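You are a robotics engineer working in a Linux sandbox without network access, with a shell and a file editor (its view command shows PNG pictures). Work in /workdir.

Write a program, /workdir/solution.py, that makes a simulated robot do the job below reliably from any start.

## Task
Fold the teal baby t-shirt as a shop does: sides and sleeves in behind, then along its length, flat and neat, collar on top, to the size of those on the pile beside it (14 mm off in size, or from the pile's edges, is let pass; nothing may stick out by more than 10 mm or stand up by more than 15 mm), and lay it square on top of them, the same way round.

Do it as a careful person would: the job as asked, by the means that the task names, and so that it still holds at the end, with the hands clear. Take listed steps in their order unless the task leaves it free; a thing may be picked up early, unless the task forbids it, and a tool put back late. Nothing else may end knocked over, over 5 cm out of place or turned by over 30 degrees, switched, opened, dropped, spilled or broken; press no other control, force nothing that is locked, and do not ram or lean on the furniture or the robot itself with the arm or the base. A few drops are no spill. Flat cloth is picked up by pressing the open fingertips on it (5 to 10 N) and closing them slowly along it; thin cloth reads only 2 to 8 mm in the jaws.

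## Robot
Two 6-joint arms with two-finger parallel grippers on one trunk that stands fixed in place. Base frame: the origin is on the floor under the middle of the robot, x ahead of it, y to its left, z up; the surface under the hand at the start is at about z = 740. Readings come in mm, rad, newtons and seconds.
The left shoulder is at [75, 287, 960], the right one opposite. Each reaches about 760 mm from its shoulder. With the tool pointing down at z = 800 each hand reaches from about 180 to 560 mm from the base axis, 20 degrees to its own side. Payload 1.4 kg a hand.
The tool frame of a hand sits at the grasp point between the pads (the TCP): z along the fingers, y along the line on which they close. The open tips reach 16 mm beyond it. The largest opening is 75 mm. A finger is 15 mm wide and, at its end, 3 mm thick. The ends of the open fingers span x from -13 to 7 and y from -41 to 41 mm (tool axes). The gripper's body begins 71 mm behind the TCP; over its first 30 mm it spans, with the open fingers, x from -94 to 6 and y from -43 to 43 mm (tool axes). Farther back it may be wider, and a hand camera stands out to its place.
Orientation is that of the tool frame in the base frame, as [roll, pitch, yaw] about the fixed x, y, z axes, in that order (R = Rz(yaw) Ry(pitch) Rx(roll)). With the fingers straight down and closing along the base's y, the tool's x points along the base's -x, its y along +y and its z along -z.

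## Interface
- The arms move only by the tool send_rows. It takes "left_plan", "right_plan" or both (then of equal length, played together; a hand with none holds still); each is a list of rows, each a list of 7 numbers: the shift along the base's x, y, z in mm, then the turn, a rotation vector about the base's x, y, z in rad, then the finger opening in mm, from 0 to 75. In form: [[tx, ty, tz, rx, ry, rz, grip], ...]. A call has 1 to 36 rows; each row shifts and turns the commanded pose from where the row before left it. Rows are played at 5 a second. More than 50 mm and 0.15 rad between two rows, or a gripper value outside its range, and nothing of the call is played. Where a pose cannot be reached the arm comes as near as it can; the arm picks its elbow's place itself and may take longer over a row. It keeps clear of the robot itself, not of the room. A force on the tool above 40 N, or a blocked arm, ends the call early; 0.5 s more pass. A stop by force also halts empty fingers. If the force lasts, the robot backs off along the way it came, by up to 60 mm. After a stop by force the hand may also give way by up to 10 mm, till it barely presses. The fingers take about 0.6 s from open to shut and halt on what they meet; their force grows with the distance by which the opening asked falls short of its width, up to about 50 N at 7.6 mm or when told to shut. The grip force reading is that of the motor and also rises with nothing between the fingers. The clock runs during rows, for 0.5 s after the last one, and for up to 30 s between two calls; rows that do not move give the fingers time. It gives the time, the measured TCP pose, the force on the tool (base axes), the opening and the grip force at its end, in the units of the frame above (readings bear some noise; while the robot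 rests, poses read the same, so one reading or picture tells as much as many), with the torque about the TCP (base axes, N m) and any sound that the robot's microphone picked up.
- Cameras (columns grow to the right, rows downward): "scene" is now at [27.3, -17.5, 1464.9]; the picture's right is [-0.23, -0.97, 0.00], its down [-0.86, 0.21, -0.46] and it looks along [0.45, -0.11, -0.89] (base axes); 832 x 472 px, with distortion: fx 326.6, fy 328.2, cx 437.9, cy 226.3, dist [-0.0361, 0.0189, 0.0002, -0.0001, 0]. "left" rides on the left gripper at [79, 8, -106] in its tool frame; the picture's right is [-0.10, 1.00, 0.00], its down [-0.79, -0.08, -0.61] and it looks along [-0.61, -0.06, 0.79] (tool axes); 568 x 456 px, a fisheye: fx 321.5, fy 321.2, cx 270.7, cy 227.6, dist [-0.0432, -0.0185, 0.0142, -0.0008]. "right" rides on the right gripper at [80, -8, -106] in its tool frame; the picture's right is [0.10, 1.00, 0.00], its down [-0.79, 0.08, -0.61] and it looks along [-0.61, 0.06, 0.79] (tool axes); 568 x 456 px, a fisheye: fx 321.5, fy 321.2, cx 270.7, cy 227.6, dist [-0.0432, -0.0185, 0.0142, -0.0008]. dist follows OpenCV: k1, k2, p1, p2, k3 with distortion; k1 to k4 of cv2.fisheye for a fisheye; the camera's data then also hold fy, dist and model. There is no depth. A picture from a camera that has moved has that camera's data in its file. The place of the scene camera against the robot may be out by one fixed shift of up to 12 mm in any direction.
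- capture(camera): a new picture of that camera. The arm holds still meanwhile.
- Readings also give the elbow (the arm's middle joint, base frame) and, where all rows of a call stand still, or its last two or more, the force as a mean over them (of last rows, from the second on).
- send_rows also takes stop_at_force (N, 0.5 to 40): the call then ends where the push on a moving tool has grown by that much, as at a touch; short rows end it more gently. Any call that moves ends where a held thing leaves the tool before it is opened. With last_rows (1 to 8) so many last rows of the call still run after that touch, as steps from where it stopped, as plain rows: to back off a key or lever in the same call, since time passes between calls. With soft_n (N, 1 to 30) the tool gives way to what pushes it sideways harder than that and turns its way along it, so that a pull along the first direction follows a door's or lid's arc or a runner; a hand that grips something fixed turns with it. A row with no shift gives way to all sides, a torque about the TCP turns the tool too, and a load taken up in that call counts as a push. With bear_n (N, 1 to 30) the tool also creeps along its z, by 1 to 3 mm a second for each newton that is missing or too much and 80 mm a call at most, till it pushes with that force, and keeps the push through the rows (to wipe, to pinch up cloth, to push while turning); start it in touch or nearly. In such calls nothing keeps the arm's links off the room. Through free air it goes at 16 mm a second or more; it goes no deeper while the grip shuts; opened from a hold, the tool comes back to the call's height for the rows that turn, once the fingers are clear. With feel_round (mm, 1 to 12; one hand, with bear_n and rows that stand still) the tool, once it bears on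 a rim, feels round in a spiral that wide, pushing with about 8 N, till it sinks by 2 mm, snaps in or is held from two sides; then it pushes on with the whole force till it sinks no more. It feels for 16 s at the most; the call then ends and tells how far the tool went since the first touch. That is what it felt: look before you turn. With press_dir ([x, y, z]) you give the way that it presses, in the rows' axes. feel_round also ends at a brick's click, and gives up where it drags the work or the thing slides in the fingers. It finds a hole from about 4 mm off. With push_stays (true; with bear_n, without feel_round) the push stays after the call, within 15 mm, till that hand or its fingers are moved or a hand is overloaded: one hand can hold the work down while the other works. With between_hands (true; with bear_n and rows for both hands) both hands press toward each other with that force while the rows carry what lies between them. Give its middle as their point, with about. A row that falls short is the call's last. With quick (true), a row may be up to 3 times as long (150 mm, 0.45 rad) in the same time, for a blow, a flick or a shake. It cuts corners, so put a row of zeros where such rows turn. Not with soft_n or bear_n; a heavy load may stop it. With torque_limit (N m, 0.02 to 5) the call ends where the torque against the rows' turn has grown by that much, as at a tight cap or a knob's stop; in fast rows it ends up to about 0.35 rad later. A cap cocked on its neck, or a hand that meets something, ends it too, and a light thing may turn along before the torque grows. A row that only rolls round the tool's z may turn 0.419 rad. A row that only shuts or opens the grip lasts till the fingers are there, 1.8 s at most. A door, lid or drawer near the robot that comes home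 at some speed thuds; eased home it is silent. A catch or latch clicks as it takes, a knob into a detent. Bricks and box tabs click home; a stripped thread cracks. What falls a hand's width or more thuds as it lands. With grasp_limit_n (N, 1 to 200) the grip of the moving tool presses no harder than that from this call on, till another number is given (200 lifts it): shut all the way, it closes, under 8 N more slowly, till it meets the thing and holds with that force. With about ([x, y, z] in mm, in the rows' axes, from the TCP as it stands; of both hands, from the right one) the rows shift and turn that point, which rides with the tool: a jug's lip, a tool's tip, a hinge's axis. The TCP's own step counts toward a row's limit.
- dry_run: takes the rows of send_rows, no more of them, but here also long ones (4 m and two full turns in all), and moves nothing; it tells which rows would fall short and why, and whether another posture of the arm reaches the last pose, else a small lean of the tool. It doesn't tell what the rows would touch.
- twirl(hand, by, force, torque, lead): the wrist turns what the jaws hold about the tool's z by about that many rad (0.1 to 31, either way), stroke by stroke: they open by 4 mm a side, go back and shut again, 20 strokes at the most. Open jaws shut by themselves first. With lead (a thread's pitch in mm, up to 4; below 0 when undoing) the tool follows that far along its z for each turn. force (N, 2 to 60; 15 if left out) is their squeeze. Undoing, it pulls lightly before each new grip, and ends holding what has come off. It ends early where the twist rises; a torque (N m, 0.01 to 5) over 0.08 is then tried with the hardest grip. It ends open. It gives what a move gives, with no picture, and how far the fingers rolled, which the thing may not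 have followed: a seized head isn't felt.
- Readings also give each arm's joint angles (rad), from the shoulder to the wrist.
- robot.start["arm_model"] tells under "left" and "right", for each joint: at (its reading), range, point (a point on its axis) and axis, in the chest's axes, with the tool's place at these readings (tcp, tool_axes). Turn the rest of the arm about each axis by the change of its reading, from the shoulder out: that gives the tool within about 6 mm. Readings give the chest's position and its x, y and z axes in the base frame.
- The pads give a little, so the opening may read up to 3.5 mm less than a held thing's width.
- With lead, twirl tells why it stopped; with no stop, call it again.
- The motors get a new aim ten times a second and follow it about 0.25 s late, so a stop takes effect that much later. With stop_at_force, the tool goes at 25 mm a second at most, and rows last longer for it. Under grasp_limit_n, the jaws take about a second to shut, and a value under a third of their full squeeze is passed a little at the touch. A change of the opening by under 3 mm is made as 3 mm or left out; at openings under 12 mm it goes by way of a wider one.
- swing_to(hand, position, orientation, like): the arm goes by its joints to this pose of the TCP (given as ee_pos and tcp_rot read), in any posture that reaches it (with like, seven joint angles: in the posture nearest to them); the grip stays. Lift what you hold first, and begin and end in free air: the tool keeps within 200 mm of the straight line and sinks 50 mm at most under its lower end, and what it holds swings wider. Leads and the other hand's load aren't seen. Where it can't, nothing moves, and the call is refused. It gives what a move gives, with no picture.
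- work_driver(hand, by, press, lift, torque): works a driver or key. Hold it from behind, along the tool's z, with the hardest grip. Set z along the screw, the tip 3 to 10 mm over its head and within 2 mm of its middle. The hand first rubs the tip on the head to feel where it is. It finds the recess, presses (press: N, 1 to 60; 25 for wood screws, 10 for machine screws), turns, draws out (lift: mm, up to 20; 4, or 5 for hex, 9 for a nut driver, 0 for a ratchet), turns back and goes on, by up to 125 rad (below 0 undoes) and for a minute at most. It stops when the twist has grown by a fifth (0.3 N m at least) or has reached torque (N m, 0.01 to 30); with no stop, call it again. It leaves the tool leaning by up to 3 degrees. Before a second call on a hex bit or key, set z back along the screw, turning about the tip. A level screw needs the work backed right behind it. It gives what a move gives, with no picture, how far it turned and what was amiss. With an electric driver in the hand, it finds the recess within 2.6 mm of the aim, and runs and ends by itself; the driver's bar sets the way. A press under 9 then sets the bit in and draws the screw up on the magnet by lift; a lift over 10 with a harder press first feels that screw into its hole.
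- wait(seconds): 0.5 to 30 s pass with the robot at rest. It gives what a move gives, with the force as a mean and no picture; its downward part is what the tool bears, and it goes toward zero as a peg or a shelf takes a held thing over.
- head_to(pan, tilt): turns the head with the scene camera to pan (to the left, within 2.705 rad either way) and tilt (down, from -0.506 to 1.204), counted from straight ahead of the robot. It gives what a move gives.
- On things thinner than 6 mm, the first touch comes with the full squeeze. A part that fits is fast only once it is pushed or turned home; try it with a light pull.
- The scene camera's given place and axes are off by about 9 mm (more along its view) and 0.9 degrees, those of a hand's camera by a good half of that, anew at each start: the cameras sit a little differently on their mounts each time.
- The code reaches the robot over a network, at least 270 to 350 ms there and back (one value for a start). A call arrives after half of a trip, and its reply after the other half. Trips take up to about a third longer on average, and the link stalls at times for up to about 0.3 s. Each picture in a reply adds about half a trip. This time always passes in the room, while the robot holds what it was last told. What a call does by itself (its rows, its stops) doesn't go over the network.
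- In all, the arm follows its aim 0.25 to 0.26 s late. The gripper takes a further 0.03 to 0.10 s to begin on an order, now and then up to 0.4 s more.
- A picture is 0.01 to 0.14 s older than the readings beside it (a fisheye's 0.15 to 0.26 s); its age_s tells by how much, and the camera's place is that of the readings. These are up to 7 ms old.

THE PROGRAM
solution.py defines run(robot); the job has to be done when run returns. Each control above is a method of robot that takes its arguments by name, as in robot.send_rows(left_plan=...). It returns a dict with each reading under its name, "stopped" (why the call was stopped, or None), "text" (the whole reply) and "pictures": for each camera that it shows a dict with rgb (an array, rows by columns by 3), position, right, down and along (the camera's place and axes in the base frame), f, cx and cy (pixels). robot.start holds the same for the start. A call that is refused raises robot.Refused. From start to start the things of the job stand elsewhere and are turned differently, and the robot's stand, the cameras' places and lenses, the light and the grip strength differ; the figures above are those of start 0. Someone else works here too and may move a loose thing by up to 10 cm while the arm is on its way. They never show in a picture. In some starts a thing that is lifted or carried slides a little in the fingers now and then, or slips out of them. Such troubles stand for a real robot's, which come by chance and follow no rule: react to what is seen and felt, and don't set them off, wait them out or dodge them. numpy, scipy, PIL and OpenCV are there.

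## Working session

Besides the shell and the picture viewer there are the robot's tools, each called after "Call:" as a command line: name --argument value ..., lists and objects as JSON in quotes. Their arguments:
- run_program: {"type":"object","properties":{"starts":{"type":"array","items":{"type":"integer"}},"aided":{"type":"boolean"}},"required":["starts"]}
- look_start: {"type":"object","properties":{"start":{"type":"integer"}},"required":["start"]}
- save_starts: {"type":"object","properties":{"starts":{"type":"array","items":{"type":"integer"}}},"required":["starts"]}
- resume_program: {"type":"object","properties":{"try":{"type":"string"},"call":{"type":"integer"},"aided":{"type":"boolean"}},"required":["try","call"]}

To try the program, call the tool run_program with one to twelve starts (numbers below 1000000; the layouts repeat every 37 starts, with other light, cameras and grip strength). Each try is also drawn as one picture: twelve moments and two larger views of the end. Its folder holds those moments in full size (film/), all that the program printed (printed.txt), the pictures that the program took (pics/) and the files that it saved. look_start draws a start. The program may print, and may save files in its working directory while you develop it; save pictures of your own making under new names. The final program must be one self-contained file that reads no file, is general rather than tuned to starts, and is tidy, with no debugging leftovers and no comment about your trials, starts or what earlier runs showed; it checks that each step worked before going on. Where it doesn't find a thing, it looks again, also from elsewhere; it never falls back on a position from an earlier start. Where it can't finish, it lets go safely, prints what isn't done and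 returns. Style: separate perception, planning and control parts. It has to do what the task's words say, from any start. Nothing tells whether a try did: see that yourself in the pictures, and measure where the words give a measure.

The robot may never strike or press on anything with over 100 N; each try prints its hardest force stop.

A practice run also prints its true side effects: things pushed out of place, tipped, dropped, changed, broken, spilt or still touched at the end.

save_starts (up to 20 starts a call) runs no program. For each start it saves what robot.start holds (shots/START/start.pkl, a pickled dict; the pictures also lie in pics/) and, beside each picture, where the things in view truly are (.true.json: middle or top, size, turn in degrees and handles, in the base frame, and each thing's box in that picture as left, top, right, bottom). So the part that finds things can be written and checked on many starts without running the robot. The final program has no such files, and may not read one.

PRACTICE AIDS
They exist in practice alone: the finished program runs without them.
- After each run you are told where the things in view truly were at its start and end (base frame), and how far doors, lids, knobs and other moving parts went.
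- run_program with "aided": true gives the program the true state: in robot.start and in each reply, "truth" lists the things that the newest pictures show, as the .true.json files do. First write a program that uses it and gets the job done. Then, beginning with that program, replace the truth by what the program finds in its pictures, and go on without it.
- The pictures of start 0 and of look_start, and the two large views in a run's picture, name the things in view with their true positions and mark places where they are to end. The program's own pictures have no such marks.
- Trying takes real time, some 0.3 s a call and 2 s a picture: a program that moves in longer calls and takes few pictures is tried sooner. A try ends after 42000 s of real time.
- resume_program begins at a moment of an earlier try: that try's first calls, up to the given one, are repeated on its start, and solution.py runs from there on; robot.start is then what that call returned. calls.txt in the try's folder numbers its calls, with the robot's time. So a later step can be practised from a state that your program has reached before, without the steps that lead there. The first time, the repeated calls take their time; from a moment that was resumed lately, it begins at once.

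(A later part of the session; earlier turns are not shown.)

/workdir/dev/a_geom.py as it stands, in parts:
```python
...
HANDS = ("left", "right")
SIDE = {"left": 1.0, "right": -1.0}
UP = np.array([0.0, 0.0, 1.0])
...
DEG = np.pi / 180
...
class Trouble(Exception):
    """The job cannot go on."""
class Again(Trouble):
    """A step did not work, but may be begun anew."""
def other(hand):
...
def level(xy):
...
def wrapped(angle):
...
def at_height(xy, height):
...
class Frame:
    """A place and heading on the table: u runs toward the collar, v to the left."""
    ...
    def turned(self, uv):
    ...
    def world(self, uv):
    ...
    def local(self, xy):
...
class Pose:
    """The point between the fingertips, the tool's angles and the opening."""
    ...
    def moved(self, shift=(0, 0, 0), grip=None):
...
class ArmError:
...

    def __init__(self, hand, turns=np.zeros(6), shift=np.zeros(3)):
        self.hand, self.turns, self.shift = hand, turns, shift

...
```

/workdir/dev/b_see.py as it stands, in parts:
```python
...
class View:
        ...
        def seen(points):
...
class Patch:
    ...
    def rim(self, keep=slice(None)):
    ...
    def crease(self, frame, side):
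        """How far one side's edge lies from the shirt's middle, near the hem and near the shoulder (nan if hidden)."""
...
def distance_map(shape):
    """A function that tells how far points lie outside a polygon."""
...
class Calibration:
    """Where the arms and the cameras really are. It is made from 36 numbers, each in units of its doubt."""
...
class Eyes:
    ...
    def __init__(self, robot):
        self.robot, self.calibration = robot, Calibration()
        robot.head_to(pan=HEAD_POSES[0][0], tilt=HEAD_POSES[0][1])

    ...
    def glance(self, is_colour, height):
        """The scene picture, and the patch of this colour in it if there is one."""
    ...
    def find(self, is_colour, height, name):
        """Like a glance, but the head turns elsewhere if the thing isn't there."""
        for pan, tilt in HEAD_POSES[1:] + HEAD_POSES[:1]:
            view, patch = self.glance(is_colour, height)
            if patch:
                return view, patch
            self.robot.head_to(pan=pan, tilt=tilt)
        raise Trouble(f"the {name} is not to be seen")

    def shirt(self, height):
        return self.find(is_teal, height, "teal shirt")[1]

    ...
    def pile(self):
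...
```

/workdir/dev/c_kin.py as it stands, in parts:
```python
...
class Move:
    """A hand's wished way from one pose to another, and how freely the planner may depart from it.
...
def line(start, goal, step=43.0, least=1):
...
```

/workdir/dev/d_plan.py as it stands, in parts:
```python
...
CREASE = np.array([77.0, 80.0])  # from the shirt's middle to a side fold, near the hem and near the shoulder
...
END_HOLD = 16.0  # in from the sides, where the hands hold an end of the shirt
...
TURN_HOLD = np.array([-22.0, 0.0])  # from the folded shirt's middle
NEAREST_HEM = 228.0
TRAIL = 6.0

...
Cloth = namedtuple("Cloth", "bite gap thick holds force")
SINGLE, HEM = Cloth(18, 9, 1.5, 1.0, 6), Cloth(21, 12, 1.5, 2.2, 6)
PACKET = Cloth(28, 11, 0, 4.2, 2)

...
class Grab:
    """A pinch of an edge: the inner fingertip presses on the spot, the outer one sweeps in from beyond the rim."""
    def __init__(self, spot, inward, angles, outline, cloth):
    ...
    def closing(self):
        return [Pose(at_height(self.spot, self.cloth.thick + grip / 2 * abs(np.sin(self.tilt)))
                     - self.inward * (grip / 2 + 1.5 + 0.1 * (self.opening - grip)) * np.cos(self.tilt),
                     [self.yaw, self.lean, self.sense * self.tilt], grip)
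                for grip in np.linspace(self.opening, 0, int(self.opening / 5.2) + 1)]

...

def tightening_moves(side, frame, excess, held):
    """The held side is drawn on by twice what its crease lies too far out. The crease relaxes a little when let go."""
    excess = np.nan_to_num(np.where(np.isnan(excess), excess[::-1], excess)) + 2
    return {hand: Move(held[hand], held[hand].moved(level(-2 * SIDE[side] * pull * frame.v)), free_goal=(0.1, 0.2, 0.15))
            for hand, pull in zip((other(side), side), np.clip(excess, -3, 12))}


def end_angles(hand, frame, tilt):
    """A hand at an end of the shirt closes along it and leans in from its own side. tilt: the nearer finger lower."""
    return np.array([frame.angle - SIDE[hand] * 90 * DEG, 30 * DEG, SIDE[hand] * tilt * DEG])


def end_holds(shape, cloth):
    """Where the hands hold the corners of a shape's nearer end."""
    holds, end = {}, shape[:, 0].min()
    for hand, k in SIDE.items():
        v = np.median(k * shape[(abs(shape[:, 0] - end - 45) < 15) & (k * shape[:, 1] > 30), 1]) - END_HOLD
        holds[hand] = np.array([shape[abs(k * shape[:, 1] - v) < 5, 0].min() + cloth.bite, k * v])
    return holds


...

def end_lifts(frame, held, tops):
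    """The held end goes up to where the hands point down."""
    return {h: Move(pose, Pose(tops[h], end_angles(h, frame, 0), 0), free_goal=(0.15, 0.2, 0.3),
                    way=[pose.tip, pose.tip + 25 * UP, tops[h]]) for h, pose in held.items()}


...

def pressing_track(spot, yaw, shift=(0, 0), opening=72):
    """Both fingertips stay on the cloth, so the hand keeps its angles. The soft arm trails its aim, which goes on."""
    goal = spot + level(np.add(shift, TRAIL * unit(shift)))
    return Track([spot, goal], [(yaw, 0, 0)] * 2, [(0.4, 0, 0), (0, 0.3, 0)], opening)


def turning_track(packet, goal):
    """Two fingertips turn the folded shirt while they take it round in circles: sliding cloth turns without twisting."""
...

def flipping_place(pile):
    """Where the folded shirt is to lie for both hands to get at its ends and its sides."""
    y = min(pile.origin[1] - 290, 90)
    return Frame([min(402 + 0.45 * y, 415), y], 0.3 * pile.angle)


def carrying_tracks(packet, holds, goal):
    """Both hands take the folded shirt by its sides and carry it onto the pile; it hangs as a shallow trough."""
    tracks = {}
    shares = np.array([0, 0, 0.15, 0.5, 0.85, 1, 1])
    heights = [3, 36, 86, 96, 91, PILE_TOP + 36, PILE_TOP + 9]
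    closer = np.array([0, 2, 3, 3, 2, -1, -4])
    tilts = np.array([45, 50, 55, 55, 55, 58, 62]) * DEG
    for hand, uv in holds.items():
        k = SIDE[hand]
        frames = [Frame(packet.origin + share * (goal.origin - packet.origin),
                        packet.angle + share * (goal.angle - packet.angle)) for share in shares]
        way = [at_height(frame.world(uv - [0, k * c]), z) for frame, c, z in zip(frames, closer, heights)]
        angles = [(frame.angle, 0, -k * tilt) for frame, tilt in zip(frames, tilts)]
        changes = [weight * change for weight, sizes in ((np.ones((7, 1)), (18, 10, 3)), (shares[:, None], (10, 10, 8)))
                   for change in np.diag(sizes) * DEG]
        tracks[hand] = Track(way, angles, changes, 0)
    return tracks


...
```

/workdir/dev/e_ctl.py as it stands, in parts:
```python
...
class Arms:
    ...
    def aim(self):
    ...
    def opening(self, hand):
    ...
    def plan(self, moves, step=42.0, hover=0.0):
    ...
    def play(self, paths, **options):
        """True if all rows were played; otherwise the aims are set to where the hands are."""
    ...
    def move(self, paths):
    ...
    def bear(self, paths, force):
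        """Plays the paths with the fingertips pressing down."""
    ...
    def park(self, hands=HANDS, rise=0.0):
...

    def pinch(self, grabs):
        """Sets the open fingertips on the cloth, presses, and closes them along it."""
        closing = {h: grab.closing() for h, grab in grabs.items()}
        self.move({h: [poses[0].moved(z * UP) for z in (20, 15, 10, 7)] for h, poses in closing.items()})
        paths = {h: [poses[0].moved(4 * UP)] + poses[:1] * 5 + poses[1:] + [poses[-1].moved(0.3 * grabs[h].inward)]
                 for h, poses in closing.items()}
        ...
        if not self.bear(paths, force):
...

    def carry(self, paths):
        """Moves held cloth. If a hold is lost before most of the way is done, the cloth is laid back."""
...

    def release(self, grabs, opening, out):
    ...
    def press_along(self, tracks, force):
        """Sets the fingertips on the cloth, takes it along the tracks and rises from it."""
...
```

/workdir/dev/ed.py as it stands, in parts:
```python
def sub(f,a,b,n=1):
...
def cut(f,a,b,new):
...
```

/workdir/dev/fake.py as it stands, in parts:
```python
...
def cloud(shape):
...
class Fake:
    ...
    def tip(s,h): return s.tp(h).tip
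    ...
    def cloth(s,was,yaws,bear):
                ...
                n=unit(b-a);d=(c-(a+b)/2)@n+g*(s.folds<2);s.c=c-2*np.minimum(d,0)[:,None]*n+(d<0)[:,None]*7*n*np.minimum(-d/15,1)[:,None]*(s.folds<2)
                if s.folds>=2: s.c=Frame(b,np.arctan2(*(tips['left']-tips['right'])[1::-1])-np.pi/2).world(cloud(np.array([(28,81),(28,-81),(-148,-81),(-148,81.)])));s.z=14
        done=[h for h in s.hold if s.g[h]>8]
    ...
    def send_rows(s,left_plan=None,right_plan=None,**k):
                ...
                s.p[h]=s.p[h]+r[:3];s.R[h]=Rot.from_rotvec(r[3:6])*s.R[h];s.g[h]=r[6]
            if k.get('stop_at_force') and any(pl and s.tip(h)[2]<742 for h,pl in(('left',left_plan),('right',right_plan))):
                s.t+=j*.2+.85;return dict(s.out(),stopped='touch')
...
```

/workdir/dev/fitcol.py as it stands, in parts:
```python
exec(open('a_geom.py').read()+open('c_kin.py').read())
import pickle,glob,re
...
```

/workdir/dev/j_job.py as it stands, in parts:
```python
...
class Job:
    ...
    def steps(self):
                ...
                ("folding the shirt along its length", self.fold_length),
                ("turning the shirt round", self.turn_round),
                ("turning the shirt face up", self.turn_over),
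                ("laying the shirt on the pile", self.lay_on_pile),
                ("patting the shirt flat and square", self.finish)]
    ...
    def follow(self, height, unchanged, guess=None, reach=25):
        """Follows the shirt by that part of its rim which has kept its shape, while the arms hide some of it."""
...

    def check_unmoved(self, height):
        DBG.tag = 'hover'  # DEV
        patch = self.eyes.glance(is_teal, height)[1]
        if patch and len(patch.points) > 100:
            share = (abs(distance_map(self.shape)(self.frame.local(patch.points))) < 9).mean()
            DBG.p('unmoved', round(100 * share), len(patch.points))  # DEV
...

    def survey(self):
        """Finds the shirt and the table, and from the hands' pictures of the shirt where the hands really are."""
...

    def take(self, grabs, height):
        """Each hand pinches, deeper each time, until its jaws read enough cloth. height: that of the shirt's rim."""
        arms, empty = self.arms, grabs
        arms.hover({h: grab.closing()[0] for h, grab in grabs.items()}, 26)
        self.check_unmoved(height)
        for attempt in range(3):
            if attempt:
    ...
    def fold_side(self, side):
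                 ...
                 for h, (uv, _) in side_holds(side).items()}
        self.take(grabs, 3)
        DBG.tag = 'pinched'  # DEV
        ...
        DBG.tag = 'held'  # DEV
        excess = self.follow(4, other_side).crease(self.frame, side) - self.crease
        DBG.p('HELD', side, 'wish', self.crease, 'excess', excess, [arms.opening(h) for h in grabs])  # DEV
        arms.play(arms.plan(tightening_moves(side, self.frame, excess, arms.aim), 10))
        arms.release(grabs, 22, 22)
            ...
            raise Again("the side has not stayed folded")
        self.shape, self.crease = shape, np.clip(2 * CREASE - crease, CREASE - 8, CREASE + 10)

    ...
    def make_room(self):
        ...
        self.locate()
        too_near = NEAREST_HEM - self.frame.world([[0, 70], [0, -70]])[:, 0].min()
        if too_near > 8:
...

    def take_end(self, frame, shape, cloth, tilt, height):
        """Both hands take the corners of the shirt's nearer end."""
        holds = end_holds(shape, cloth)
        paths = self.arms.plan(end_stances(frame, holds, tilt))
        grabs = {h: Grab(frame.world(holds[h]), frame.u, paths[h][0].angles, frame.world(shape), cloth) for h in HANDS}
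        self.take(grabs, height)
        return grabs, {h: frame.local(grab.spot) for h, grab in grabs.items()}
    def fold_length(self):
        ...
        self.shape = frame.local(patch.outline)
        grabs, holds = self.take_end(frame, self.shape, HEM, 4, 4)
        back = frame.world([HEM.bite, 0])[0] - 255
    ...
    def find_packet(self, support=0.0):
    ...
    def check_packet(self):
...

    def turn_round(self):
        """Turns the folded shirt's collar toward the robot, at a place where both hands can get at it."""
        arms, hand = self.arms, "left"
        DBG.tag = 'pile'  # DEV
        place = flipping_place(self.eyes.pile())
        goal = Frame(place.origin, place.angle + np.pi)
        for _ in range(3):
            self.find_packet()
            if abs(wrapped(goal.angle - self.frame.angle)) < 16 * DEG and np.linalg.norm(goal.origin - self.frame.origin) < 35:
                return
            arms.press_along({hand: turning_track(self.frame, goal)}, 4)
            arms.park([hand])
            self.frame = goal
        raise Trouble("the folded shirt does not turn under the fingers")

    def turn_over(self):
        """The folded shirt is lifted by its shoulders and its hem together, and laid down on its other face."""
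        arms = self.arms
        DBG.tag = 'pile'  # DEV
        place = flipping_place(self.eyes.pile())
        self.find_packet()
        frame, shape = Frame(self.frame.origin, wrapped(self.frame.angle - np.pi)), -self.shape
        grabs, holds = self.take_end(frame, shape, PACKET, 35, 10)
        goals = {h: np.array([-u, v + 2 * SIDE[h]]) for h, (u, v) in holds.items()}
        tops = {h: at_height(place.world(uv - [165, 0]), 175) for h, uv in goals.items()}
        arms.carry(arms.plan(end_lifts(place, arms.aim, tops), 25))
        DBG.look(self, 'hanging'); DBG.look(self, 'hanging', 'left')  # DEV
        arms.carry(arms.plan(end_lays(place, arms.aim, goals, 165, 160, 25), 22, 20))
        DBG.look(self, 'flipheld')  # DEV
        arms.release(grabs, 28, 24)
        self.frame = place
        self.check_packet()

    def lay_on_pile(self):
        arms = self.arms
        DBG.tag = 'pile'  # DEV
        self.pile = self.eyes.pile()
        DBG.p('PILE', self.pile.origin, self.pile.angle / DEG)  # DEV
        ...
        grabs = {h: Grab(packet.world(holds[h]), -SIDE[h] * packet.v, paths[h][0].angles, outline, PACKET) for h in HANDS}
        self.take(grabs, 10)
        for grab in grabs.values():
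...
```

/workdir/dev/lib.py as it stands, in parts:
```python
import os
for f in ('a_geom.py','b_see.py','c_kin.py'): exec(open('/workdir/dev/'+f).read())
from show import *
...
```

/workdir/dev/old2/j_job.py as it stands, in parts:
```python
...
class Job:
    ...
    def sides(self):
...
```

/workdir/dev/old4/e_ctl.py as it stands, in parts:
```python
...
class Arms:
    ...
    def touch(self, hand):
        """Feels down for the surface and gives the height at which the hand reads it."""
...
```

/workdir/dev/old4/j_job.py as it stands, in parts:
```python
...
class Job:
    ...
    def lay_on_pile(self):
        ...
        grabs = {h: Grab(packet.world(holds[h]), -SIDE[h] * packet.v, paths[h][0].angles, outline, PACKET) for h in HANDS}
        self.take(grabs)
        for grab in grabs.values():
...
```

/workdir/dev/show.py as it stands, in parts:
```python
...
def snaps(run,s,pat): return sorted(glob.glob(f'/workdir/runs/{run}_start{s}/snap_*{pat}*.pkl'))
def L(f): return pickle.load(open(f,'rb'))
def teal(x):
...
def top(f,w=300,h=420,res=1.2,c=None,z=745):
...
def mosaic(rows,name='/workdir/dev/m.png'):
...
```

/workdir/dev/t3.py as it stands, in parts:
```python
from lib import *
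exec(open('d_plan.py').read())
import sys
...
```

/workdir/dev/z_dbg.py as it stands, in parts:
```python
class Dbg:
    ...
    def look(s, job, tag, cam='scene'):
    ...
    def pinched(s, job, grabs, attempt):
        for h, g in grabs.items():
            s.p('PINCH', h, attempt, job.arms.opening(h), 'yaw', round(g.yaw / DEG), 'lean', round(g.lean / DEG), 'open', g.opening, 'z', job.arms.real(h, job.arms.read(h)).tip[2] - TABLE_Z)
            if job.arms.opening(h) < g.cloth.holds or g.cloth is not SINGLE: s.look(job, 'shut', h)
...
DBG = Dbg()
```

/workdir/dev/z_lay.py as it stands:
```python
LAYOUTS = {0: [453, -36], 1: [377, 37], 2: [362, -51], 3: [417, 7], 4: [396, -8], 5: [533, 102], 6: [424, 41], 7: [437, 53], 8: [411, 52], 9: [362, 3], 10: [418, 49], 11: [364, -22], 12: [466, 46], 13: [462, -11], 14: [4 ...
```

View /workdir/dev/m.png

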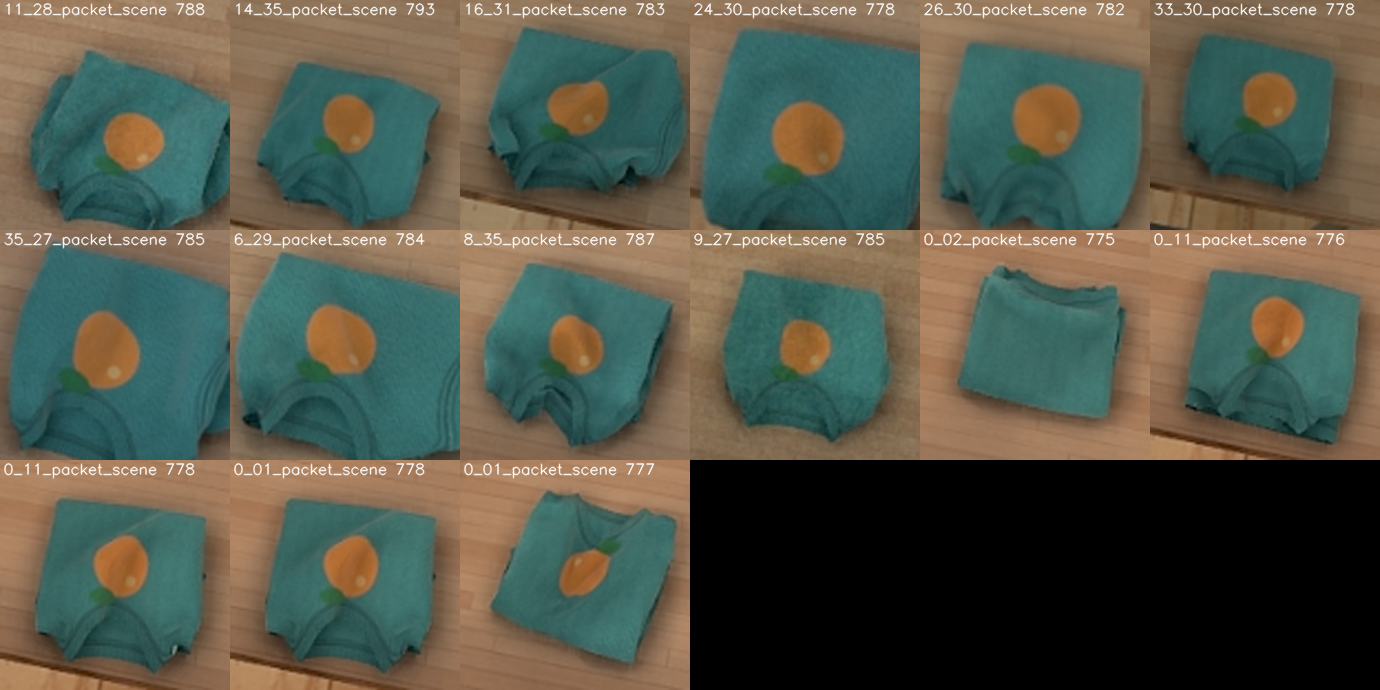

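```bash
cd /workdir/dev; grep -B3 "AGAIN a hand" ../runs/029_start8/log.txt | cut -c1-330; cat > t.py <<'E'
from lib import *
import re
S=[0,5,8,9,11,14,16,24,26,30,33,35]
ims=[]
for s in S:
    fs=snaps('029',s,'locate');d=snaps('029',s,'drawn')[0]
    f=[x for x in fs if x<d][-1];ims.append(top(f,w=220,h=400,res=1.05))
mosaic([ims[:6],ims[6:]])
for s in S:
    P=[l for l in open(f'/workdir/runs/029_start{s}/log.txt') if l.startswith('PACKET')];fs=snaps('029',s,'packet');o=''
    for k in (0,2):
        v=[float(x) for x in re.findall(r'-?\d+\.?\d*',P[k])];F=Frame(v[:2],v[2]*DEG);t=teal(L(fs[k]))
        c=F.local(np.array(t['corners']));n=F.local(np.array(t['neck']));c=c[np.argsort(c[:,0])]
        o+=' est %.0f %.0f fold %s far %s neck %.0f v %.0f %.0f|'%(v[3]/2,v[4]/2,c[:2,0].round(),c[2:,0].round(),n[0],c[:,1].min(),c[:,1].max())
    print(s,o)
E
python3 t.py
```

```text
locate [-0.1  0. ] 1.5 100
 t129.8 w1637 n22 |l tip [215 121 784] err [-0.2 2.4 15.3] r[0 0 0] F [-0 -0 2] op 40.1 |r tip [219 -17 769] err [ 1.2 -1.8 0.8] r[-0 -0 -0] F [-0 1 4] op 32.1 
   REACH ["left hand out of reach, approached as far as the arm can: row 21 (row 21: the arm would meet the robot's body; short by 13.0 mm and 0.0 rad)"]
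AGAIN a hand was stopped on its way
0  est 86 82 fold [-86. -77.] far [77. 80.] neck 76 v -81 81| est 84 82 fold [-88. -86.] far [70. 74.] neck 72 v -78 81|
5  est 85 80 fold [-81. -72.] far [71. 76.] neck 80 v -80 77| est 89 77 fold [-89. -75.] far [68. 69.] neck 75 v -81 75|
8  est 83 88 fold [-77. -72.] far [68. 70.] neck 78 v -85 82| est 83 87 fold [-90. -80.] far [57. 71.] neck 69 v -79 82|
9  est 85 80 fold [-85. -81.] far [75. 76.] neck 82 v -76 80| est 87 80 fold [-91. -87.] far [68. 69.] neck 74 v -75 83|
11  est 89 84 fold [-89. -70.] far [78. 78.] neck 85 v -83 78| est 93 83 fold [-94. -80.] far [70. 72.] neck 78 v -82 78|
14  est 86 81 fold [-84. -72.] far [75. 75.] neck 80 v -81 80| est 86 79 fold [-90. -80.] far [67. 74.] neck 74 v -78 82|
16  est 85 84 fold [-81. -81.] far [62. 74.] neck 80 v -84 84| est 86 83 fold [-89. -88.] far [64. 67.] neck 73 v -81 74|
24  est 86 90 fold [-83. -79.] far [72. 81.] neck 81 v -89 78| est 89 90 fold [-92. -85.] far [63. 78.] neck 76 v -89 85|
26  est 86 84 fold [-81. -80.] far [72. 78.] neck 83 v -84 82| est 88 81 fold [-90. -90.] far [64. 67.] neck 73 v -82 79|
30  est 89 83 fold [-85. -78.] far [73. 74.] neck 76 v -73 78| est 85 83 fold [-90. -81.] far [67. 76.] neck 72 v -74 79|
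33  est 82 82 fold [-84. -80.] far [67. 76.] neck 78 v -77 79| est 83 80 fold [-87. -78.] far [66. 72.] neck 74 v -77 78|
35  est 86 79 fold [-80. -72.] far [79. 80.] neck 83 v -73 80| est 88 77 fold [-89. -85.] far [67. 71.] neck 73 v -72 78|
```

View /workdir/dev/m.png

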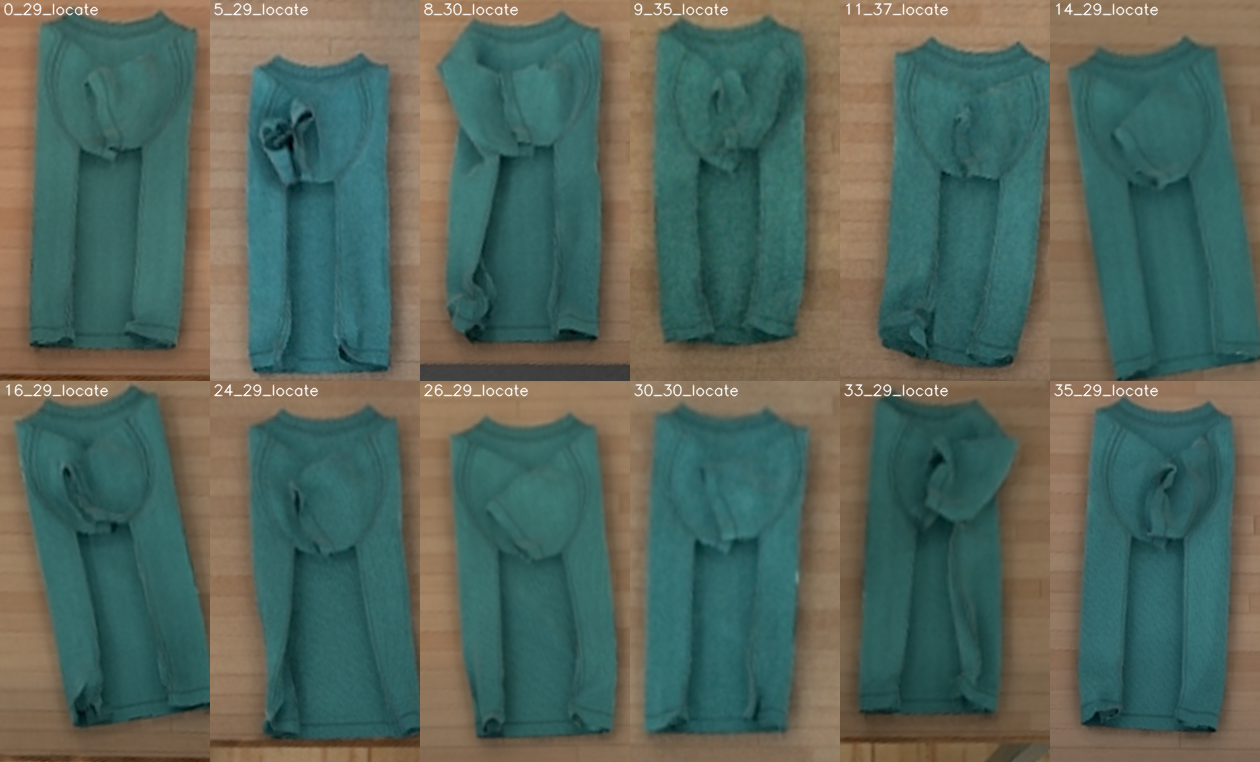

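```bash
cd /workdir/dev; cat > t.py <<'E'
from lib import *
rows=[]
for a in (((8,0),(33,1)),((24,0),(5,1))):
    r=[]
    for s,k in a:
        c=np.array(teal(L(snaps('029',s,'folded')[k]))['centre'])
        for p in ('pinched','held','folded'):
            f=[x for x in snaps('029',s,'_'+p+'_')][k];r.append(top(f,w=250,h=420,res=1.08,c=c+[0,50*(1-2*k)*(p=='pinched')*1.8,0]))
    rows.append(r)
mosaic(rows)
E
python3 t.py; sed -n '/^PINCH left 0/,/^FOLDED left/p' ../runs/029_start8/log.txt | head -14 | cut -c1-170 | grep -v TRUE;  sed -n '/^PINCH right 0 1.8/,/^FOLDED right/p' ../runs/029_start33/log.txt | head -14 | cut -c1-170 | grep -v TRUE
```

```text
PINCH left 0 2.5 yaw 19 lean 18 open 33.0 z -1.2
PINCH right 0 2.9 yaw -45 lean 0 open 43.0 z 0.2
follow pinched [-8.   6.8] 1.3 100
 t84.7 w804 n25 |l tip [476 58 760] err [0.2 0.9 4.3] r[ 0 -0 0] F [-1 0 2] op 2.1 |r tip [247 105 754] err [ 1.9 0.1 -0.9] r[-0 -0 -1] F [-2 -5 0] op 1.5 
follow held [-8.5 -4.2] 3.0 100
HELD left wish [77. 80.] excess [ 2.7 -0.1] [2.1, 1.5]
 t87.0 w906 n4 |r tip [247 95 752] err [ 1.2 -0.6 -2.9] r[-1 -0 -1] F [ 5 4 -3] op 1.5 |l tip [476 55 759] err [0 1.8 3 ] r[ 0 -0 0] F [-9 3 1] op 2.1 
 t93.9 w1073 n24 |l tip [265 420 967] err [0.5 0.4 2.4] r[-0 -0 0] F [-1 -1 -3] op 40.1 |r tip [ 199 -219 982] err [ 0.7 0.6 -3 ] r[-0 -0 -0] F [-2 1 -2] op 39.7 
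follow folded [-0.2 -0.9] -0.4 89
FOLDED left [80.3 72.7] max 83.7
PINCH left 0 3.4 yaw 32 lean -3 open 32.0 z 1.6
PINCH right 0 1.8 yaw -18 lean 13 open 33.0 z -1.5
PINCH left 0 2.1 yaw -57 lean 22 open 39.0 z -0.2
follow pinched [ -9.5 -12.2] 0.0 100
 t117.2 w1347 n23 |r tip [ 525 -112 761] err [-0.7 1  1.9] r[ 1 0 -0] F [-2 -1 1] op 1.8 |l tip [ 292 -148 751] err [-1.3 2.5 -4.2] r[ 0 0 -0] F [ 2 -3 -2] op 2.1 
follow held [-1.8  4.5] -1.7 100
HELD right wish [77.1 90. ] excess [ 3.3 -0.4] [1.8, 2.1]
 t119.5 w1412 n4 |l tip [ 293 -139 751] err [-0.3 1.2 -4 ] r[0 0 0] F [ 3 -4 -2] op 2.1 |r tip [ 526 -108 760] err [-0  1.9 1 ] r[ 1 -0 -0] F [-9 -5 0] op 1.8 
 t125.5 w1516 n24 |r tip [ 199 -220 985] err [1.5 0 0.5] r[-0 -0 0] F [2 3 2] op 40.2 |l tip [267 421 962] err [ 1.5 1.1 -3.4] r[-0 -0 0] F [-3 -4 -3] op 39.9 
follow folded [-1.1  0.4] -0.1 97
FOLDED right [79.5 84.8] max 93.4
```

View /workdir/dev/m.png

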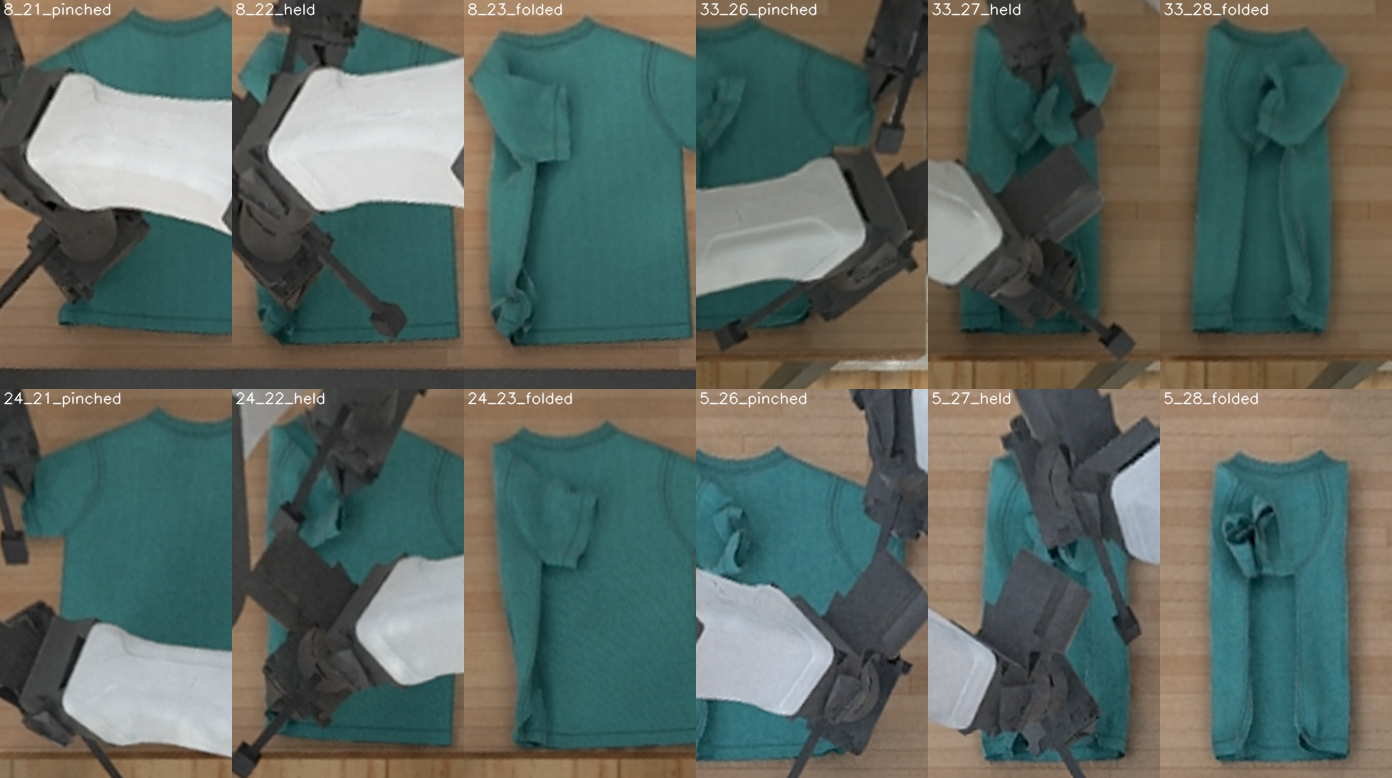

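```bash
cd /workdir/dev; cat > t.py <<'E'
from lib import *
import re
S=[0,5,8,9,11,14,16,24,26,30,33,35]
for s in S:
    o='';last=None
    for l in open(f'/workdir/runs/029_start{s}/log.txt'):
        m=re.search(r'TRUE (\w+) \[\[.*?\], \d+, \[(-?\d+), (-?\d+)',l)
        if m:
            n=np.array([int(m[2]),int(m[3])]);d=n-last if last is not None else n*0
            if m[1] in('locate','pinched','held','folded','drawn','start'): last=n
        if l.startswith('follow'):
            v=[float(x) for x in re.findall(r'-?\d+\.?\d*',l)];o+=' %s %.0f,%.0f,%.1f(%d)/%d,%d'%(l.split()[1][0],v[0],v[1]+343*v[2]*DEG,v[2],v[3],*d)
    print(s,o)
E
python3 t.py
```

```text
0  p -6,10,0.6(100)/-5,9 h -1,0,0.2(100)/-2,2 f 0,1,0.2(100)/0,0 p -4,-9,-0.8(100)/0,0 h 1,-0,-0.2(100)/-3,-11 f -1,0,-0.1(100)/0,0 d -70,-6,0.7(100)/-70,-3
5  p -3,10,-1.1(100)/-2,10 h -0,1,0.3(100)/-1,1 f -5,6,3.2(100)/-6,6 p -2,-2,1.1(100)/0,0 h -1,-1,-0.4(100)/-4,-3 f -1,9,1.3(100)/-2,8 d -151,-17,-3.3(100)/-151,-18
8  p -8,15,1.3(100)/-8,14 h -8,14,3.0(100)/-14,12 f -0,-3,-0.4(89)/0,0 p -2,-9,-1.0(100)/0,0 h -1,-0,-0.6(99)/-6,-16 f -2,-4,-1.2(97)/-1,0 d -18,1,2.8(100)/-18,1
9  p -6,10,1.0(100)/-7,9 h 0,1,-0.2(100)/-1,1 f -0,-1,-0.1(100)/0,0 p -4,-17,-1.9(100)/0,0 h 0,-6,-1.7(100)/-4,-24 f -2,-1,-0.5(100)/0,-1 d -33,2,-0.8(100)/-32,1
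11  p -6,4,-0.8(100)/-5,5 h -7,6,2.5(100)/-10,9 f -3,2,1.2(98)/-3,1 p -6,-11,-1.4(100)/0,0 h -1,-3,-1.5(100)/-8,-15 f -1,0,0.2(100)/0,0 d -15,-1,-0.3(100)/-15,-1
14  p -4,7,0.2(100)/-4,5 h -1,2,0.3(100)/-1,1 f -0,-1,-0.2(100)/0,0 p -7,-8,0.6(100)/0,0 h 1,0,0.5(100)/-6,-10 f -1,0,-0.1(100)/0,0 d -79,-2,-0.6(100)/-77,-15
16  p -6,18,2.0(100)/-7,16 h -1,1,0.6(100)/-2,3 f -0,0,0.1(100)/0,0 p -0,-5,-0.2(100)/0,0 h -1,-2,-0.5(100)/-2,-9 f -2,29,5.0(95)/-5,28 d -80,0,-2.9(100)/-80,-16
24  p -6,16,-0.1(100)/-5,15 h -3,3,1.7(100)/-5,5 f -10,10,5.6(96)/-10,9 p -4,-10,-0.7(100)/0,0 h -2,0,-0.8(100)/-5,-12 f 2,0,0.2(100)/0,1 d -92,-7,-1.2(100)/-91,-15
26  p -6,12,0.4(100)/-6,11 h -2,3,1.2(100)/-4,4 f -0,-0,0.1(100)/0,0 p -10,-13,-0.5(100)/0,0 h -4,-4,-2.2(100)/-14,-21 f 0,1,1.0(98)/0,0 d -48,6,0.7(100)/-48,3
30  p -2,8,-0.7(100)/-1,8 h -3,5,1.7(100)/-3,3 f 0,-2,-0.3(100)/0,0 p -8,-4,2.9(100)/0,0 h -2,-4,-1.0(99)/-14,-9 f -1,0,0.1(97)/0,0 d -131,3,1.0(100)/-131,10
33  p -4,7,-0.1(100)/-3,7 h 0,-0,-0.1(100)/-1,0 f -0,-0,0.1(100)/0,0 p -10,-12,0.0(100)/0,0 h -2,-6,-1.7(100)/-14,-20 f -1,-0,-0.1(97)/0,0 d -68,-2,1.9(100)/-66,2
35  p -5,9,0.7(100)/-5,10 h -0,0,0.1(100)/-1,1 f -1,1,0.2(100)/0,0 p -9,-17,-1.7(100)/-9,-19 h 1,-1,-0.2(100)/-1,-1 f -0,0,0.0(100)/0,0 d -32,-1,0.1(100)/-31,1
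```

```bash
cd /workdir/dev; export OMP_NUM_THREADS=1; mkdir -p old5; cp a_geom.py b_see.py c_kin.py d_plan.py e_ctl.py z_dbg.py j_job.py old5/; head -c 900 z_lay.py; python3 - <<'E'
from ed import *
# guarded touch
cut('e_ctl.py','    def pinch(self, grabs):','    def carry(','''    def touch(self, hand, pose):
        """Feels down for the table, on which the hand should stand in this pose, and sets its known height right."""
        for _ in range(2):
            start = self.aim[hand]
            met = not self.play({hand: line(start, pose.moved(-18 * UP), 1.5)}, stop_at_force=12)
            if start.tip[2] - self.aim[hand].tip[2] > 2:
                break
        DBG.p('touch', hand, met, self.aim[hand].tip[2] - pose.tip[2])  # DEV
        if met:
            self.room.errors[hand].shift -= np.clip(self.aim[hand].tip[2] - pose.tip[2], -8, 8) * UP

    def pinch(self, grabs):
        """Sets the open fingertips on the cloth, presses, and closes them along it."""
        closing = {h: grab.closing() for h, grab in grabs.items()}
        self.move({h: [poses[0].moved(z * UP) for z in (20, 15, 12, 10)] for h, poses in closing.items()})
        for hand, poses in closing.items():
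            self.touch(hand, poses[0])
        paths = {h: poses[:1] * 3 + poses + [poses[-1].moved(0.3 * grabs[h].inward)] for h, poses in closing.items()}
        force = max(grab.cloth.force for grab in grabs.values())
        if not self.bear(paths, force):
            self.bear({h: [p for p in path if p.grip <= self.opening(h)] + path[-1:] for h, path in paths.items()}, force)

''')
sub('d_plan.py','''        return [Pose(at_height(self.spot, self.cloth.thick + grip / 2 * abs(np.sin(self.tilt)))
''','''        low = self.cloth.thick + 4 * abs(np.sin(self.lean))
        return [Pose(at_height(self.spot, low + (grip / 2 + 2) * abs(np.sin(self.tilt)))
''')
sub('a_geom.py','''    def __init__(self, hand, turns=np.zeros(6), shift=np.zeros(3)):''','''    def __init__(self, hand, turns, shift):''')
# unmoved
sub('b_see.py','''        self.robot, self.calibration = robot, Calibration()
''','''        self.robot, self.calibration, self.last_seen = robot, Calibration(), {}
''')
sub('b_see.py','''            if patch:
                return view, patch
''','''            if patch:
                self.last_seen[is_colour] = patch.outline, height
                return view, patch
''')
sub('b_see.py','''    def shirt(self, height):''','''    def has_moved(self, is_colour):
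        """Whether what the arms leave in sight of a thing's rim is off from where it was last seen."""
        outline, height = self.last_seen[is_colour]
        patch = self.glance(is_colour, height)[1]
        if not patch or len(patch.points) < 100:
            return False
        DBG.p('unmoved', round(100 * (abs(distance_map(outline)(patch.points)) < 7).mean()), len(patch.points))  # DEV
        return (abs(distance_map(outline)(patch.points)) < 7).mean() < 0.6

    def shirt(self, height):''')
cut('j_job.py','    def check_unmoved(','    def survey(','')
sub('j_job.py','''    def take(self, grabs, height):
        """Each hand pinches, deeper each time, until its jaws read enough cloth. height: that of the shirt's rim."""''','''    def take(self, grabs):
        """Each hand pinches, deeper each time, until its jaws read enough cloth."""''')
sub('j_job.py','''        self.check_unmoved(height)
''','''        DBG.tag = 'hover'  # DEV
        if self.eyes.has_moved(is_teal):
            raise Again("the shirt has moved")
''')
sub('j_job.py','self.take(grabs, 3)','self.take(grabs)')
sub('j_job.py','self.take(grabs, 10)','self.take(grabs)')
# side fold: follow along the shirt too
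sub('j_job.py','''        excess = self.follow(4, other_side).crease(self.frame, side) - self.crease
''','''        before = self.frame
        excess = self.follow(4, other_side).crease(self.frame, side) - self.crease
''')
sub('j_job.py','tightening_moves(side, self.frame, excess, arms.aim)','tightening_moves(side, before, self.frame, excess, arms.aim)')
sub('j_job.py','np.clip(2 * CREASE - crease, CREASE - 8, CREASE + 10)','np.clip(2 * CREASE - crease, CREASE - 6, CREASE + 5)')
cut('d_plan.py','def tightening_moves','def end_angles','''def tightening_moves(side, before, frame, excess, held):
    """The held side follows the shirt along its length, and is drawn on by twice what its crease lies too far out."""
    excess, moves = np.nan_to_num(np.where(np.isnan(excess), excess[::-1], excess)) + 2, {}
    for hand, pull in zip((other(side), side), np.clip(excess, -2, 12)):
        pose = held[hand]
        shift = frame.turned([(before.local(pose.tip) - frame.local(pose.tip))[0], -2 * SIDE[side] * pull])
        moves[hand] = Move(pose, pose.moved(level(shift)), free_goal=(0.1, 0.2, 0.15))
    return moves


''')
sub('j_job.py','too_near = NEAREST_HEM - self','too_near = min(NEAREST_HEM, self.arms.room.far - 395) - self')
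sub('d_plan.py','NEAREST_HEM = 228.0','NEAREST_HEM = 246.0')
# ends
cut('d_plan.py','def end_holds','def end_lifts','''def end_holds(shape, cloth, end):
    """Where the hands hold the corners of a shape's nearer (-1) or farther (1) end."""
    holds, (u, v) = {}, (shape * [end, 1]).T
    for hand, k in SIDE.items():
        across = np.median(k * v[(abs(u.max() - 45 - u) < 15) & (k * v > 30)]) - END_HOLD
        holds[hand] = np.array([end * (u[abs(k * v - across) < 5].max() - cloth.bite), k * across])
    return holds


def end_stances(frame, holds, tilt, end):
    poses = {h: Pose(at_height(frame.world(uv), 0), end_angles(h, frame, -end * tilt), 0) for h, uv in holds.items()}
    free = 0.12, 0.12, 0.1 * (end > 0)
    return {h: Move(p, p.moved(45 * UP), free, free, sweep=18 * end * SIDE[h]) for h, p in poses.items()}


''')
sub('d_plan.py','def pressing_track(','''def flip_lays(frame, held, goals, end):
    """The hanging shirt is drawn over the table as it comes down, so that its loose ends trail."""
    moves = {}
    for hand, uv in goals.items():
        way = [held[hand].tip] + [at_height(frame.world(uv + [end * run, 0]), z) for run, z in FLIP_WAY[1:]]
        moves[hand] = Move(held[hand], Pose(way[-1], end_angles(hand, frame, end * 35), 0), free_goal=(0.15, 0.2, 0.4), way=way)
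    return moves


def pressing_track(''')
sub('d_plan.py','TRAIL = 6.0','FLIP_WAY = (200, 172), (180, 152), (135, 128), (0, 12)  # the held fold\'s way down: still to go, height\nTRAIL = 6.0')
sub('d_plan.py','PACKET = Cloth(28, 11, 0, 4.2, 2)','FOLD, PACKET = Cloth(28, 11, 0, 3.5, 2), Cloth(28, 11, 0, 4.2, 2)\nFLIP_END, FLIP_TILT = 1, 35')
cut('d_plan.py','def flipping_place','def carrying_tracks','''def flipping_place(room, pile, x):
    """Where the folded shirt is to lie for both hands to get at its ends and its sides."""
    return Frame([x, min(pile.origin[1] - 290, max(room.right + 220, 10))], 0.3 * pile.angle)


''')
sub('j_job.py','''    def take_end(self, frame, shape, cloth, tilt, height):
        """Both hands take the corners of the shirt's nearer end."""
        holds = end_holds(shape, cloth)
        paths = self.arms.plan(end_stances(frame, holds, tilt))
        grabs = {h: Grab(frame.world(holds[h]), frame.u, paths[h][0].angles, frame.world(shape), cloth) for h in HANDS}
        self.take(grabs, height)''','''    def take_end(self, frame, shape, cloth, tilt, end):
        """Both hands take the corners of the shirt's nearer (-1) or farther (1) end."""
        holds = end_holds(shape, cloth, end)
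        paths = self.arms.plan(end_stances(frame, holds, tilt, end))
        grabs = {h: Grab(frame.world(holds[h]), -end * frame.u, paths[h][0].angles, frame.world(shape), cloth) for h in HANDS}
        self.take(grabs)''')
sub('j_job.py','self.take_end(frame, self.shape, HEM, 4, 4)','self.take_end(frame, self.shape, HEM, 4, -1)')
cut('j_job.py','    def turn_round(self):','    def lay_on_pile','''    def turn_round(self):
        """Turns the folded shirt half round, at a place where both hands can get at it."""
        arms, hand = self.arms, "left"
        DBG.tag = 'pile'  # DEV
        place = flipping_place(arms.room, self.eyes.pile(), 350 if FLIP_END > 0 else 385)
        goal = Frame(place.origin, place.angle * (FLIP_END < 0) + np.pi * (FLIP_END > 0))
        for _ in range(3):
            self.find_packet()
            if abs(wrapped(goal.angle - self.frame.angle)) < 16 * DEG and np.linalg.norm(goal.origin - self.frame.origin) < 35:
                self.frame.angle = wrapped(self.frame.angle)
                return
            arms.press_along({hand: turning_track(self.frame, goal)}, 4)
            arms.park([hand])
            self.frame = goal
        raise Trouble("the folded shirt does not turn under the fingers")

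    def turn_over(self):
        """The folded shirt is lifted by its fold until it hangs, and laid down on its other face."""
        arms, end = self.arms, FLIP_END
        DBG.tag = 'pile'  # DEV
        place = flipping_place(arms.room, self.eyes.pile(), 365 if end > 0 else 395)
        place = Frame(place.origin, place.angle * (end > 0))
        self.find_packet()
        frame, shape = Frame(self.frame.origin, wrapped(self.frame.angle - np.pi * (end > 0))), -end * self.shape
        grabs, holds = self.take_end(frame, shape, FOLD, FLIP_TILT, end)
        goals = {h: np.array([-u, v + 2 * SIDE[h]]) for h, (u, v) in holds.items()}
        run, height = FLIP_WAY[0]
        tops = {h: at_height(place.world(uv + [end * run, 0]), height) for h, uv in goals.items()}
        arms.carry(arms.plan(end_lifts(place, arms.aim, tops), 25))
        DBG.look(self, 'hanging'); DBG.look(self, 'hanging', 'left')  # DEV
        arms.carry(arms.plan(flip_lays(place, arms.aim, goals, end), 22, 20))
        DBG.p('FLIPPED', [np.round(p.angles / DEG) for p in arms.aim.values()], [arms.opening(h) for h in HANDS]); DBG.look(self, 'flipheld')  # DEV
        arms.release(grabs, 28, 24)
        self.frame = Frame(place.origin, place.angle + np.pi * (end < 0))
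        self.check_packet()

''')
sub('j_job.py','''                ("turning the shirt round", self.turn_round),
                ("turning the shirt face up", self.turn_over),
''','''                *[("turning the shirt round", self.turn_round),
                ("turning the shirt face up", self.turn_over)][::FLIP_END],
''')
sub('z_dbg.py',"'open', g.opening,","'tilt', round(g.tilt / DEG), 'open', g.opening,")
E
```

```text
LAYOUTS = {0: [453, -36], 1: [377, 37], 2: [362, -51], 3: [417, 7], 4: [396, -8], 5: [533, 102], 6: [424, 41], 7: [437, 53], 8: [411, 52], 9: [362, 3], 10: [418, 49], 11: [364, -22], 12: [466, 46], 13: [462, -11], 14: [460, -58], 15: [456, -61], 16: [465, 84], 17: [420, -5], 18: [423, 45], 19: [435, 55], 20: [497, 29], 21: [435, -53], 22: [381, -70], 23: [533, 48], 24: [488, 102], 25: [511, -9], 26: [444, 42], 27: [362, -53], 28: [403, 0], 29: [417, -7], 30: [522, 39], 31: [395, -51], 32: [389, 5], 33: [457, -99], 34: [455, -63], 35: [361, -45], 36: [455, 48]}
```

```bash
cd /workdir/dev; export OMP_NUM_THREADS=1; cat z_lay.py > z_var.py; cat >> z_var.py <<'E'


def VARY(robot):
    global FLIP_END, FLIP_TILT, FOLD
    c = [t for t in robot.start['truth'] if 'teal' in t['name']][0]['centre'][:2]
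    i = min(LAYOUTS, key=lambda k: np.hypot(*np.subtract(LAYOUTS[k], c)))
    FLIP_END = -1 if i in (5, 9, 14, 26, 30, 35) else 1
    if i in (8, 16, 9, 26):
        FLIP_TILT, FOLD = 10, Cloth(24, 10, 3, 3.5, 6)
    DBG.p('VARY', i, FLIP_END, FLIP_TILT)
E
python3 - <<'E'
from ed import *
sub('fake.py',"world(cloud(np.array([(28,81),(28,-81),(-148,-81),(-148,81.)])))","world(cloud(np.array([(28,81),(28,-81),(-148,-81),(-148,81.)])*[1 if s.folds==2 or tips['left'][0]>380 else -1,1]))")
sub('fake.py',"s.tip(h)[2]<742 for h,pl","s.tip(h)[2]-abs(s.R[h].as_matrix()[2,1])*s.g[h]/2<742 for h,pl")
E
./mk.sh a_geom.py b_see.py c_kin.py d_plan.py e_ctl.py z_dbg.py z_var.py j_job.py; (python3 fake.py 0 8 11 16 24 33 > /tmp/a.txt & python3 fake.py 5 9 14 26 30 35 > /tmp/b.txt; wait); cat /tmp/a.txt /tmp/b.txt | grep -v "^The shirt"; for s in 0 8 11 16 24 33 5 9 14 26 30 35; do echo "$s: $(grep -E "SPARE|FLIPPED|Error|AGAIN" /tmp/fk/$s/log.txt | tr -d '\n' | sed 's/array//g; s/  */ /g') $(grep PINCH /tmp/fk/$s/log.txt | sed -n '7,8p' | cut -d' ' -f5-12 | tr '\n' ' ')"; done
```

```text
built
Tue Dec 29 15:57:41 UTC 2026
0 t 254 cpu 27 worst (-24, 'lReach', 169, 20) box [-89. -82.] [88. 81.]
8 t 264 cpu 26 worst (-14, 'rFurn', 40, 4) box [-90. -82.] [88. 83.]
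11 t 266 cpu 26 worst (-3, 'rReach', 36, 8) box [-90. -80.] [87. 83.]
16 t 262 cpu 33 worst (-8, 'rReach', 36, 8) box [-90. -83.] [87. 79.]
24 t 261 cpu 39 worst (-55, 'rReach', 38, 1) box [-90. -85.] [89. 81.]
33 t 254 cpu 22 worst (-28, 'rReach', 171, 20) box [-91. -82.] [87. 82.]
5 t 264 cpu 45 worst (1, 'AA', 60, 14) box [-90. -84.] [88. 81.]
9 t 262 cpu 27 worst (2, 'HH', 77, 7) box [-88. -81.] [89. 83.]
14 t 253 cpu 25 worst (-13, 'rReach', 43, 5) box [-91. -83.] [87. 81.]
26 t 252 cpu 34 worst (-69, 'rReach', 45, 0) box [-89. -80.] [88. 83.]
30 t 263 cpu 36 worst (4, 'lReach', 239, 1) box [-91. -85.] [88. 80.]
35 t 266 cpu 23 worst (-4, 'lReach', 26, 8) box [-89. -80.] [87. 82.]
0:  SPARE -20 lReach 21/22 packetFLIPPED [([-92., 30., 33.]), ([ 88., 30., -32.])] [5.0, 5.0] yaw -90 lean 30 tilt 34 open 46.0 yaw 88 lean 31 tilt 33 open 46.0 
8:  SPARE 1 HH 14/16 locateFLIPPED [([-89., 30., 35.]), ([ 91., 29., -31.])] [5.0, 5.0] yaw -90 lean 30 tilt 10 open 34.0 yaw 90 lean 30 tilt 10 open 34.0 
11: FLIPPED [([-94., 29., 29.]), ([ 86., 30., -35.])] [5.0, 5.0] yaw -84 lean 33 tilt 22 open 42.0 yaw 86 lean 32 tilt 26 open 43.0 
16: FLIPPED [([-96., 29., 32.]), ([ 84., 30., -34.])] [5.0, 5.0] yaw -90 lean 30 tilt 10 open 34.0 yaw 90 lean 30 tilt 10 open 34.0 
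24:  SPARE 1 HH 13/15 locate SPARE -18 lReach 21/22 packetFLIPPED [([-84., 23., 36.]), ([ 92., 29., -34.])] [5.0, 5.0] yaw -90 lean 29 tilt 34 open 46.0 yaw 87 lean 33 tilt 32 open 46.0 
33:  SPARE -27 rReach 21/22 packetFLIPPED [([-88., 29., 30.]), ([ 92., 30., -35.])] [5.0, 5.0] yaw -88 lean 32 tilt 33 open 46.0 yaw 91 lean 29 tilt 34 open 46.0 
5: FLIPPED [([-92., 27., -26.]), ([89., 32., 17.])] [5.0, 5.0] yaw -92 lean 28 tilt 35 open 47.0 yaw 87 lean 21 tilt 35 open 46.0 
9:  SPARE -26 rFurn 12/13 calFLIPPED [([-86., 44., -14.]), ([90., 28., 11.])] [5.0, 5.0] yaw -85 lean 30 tilt 10 open 34.0 yaw 95 lean 30 tilt 10 open 34.0 
14: FLIPPED [([-91., 29., -24.]), ([89., 31., 25.])] [5.0, 5.0] yaw -83 lean 28 tilt 35 open 47.0 yaw 97 lean 28 tilt 35 open 48.0 
26:  SPARE -50 rFurn 18/19 calFLIPPED [([-89., 31., -26.]), ([90., 24., 19.])] [5.0, 5.0] yaw -87 lean 30 tilt 10 open 34.0 yaw 93 lean 30 tilt 10 open 33.0 
30: FLIPPED [([-89., 32., -23.]), ([86., 35., 27.])] [5.0, 5.0] yaw -94 lean 20 tilt 35 open 46.0 yaw 88 lean 28 tilt 35 open 47.0 
35: FLIPPED [([-88., 30., -10.]), ([89., 30., 12.])] [5.0, 5.0] yaw -93 lean 22 tilt 35 open 47.0 yaw 91 lean 24 tilt 35 open 48.0 
```

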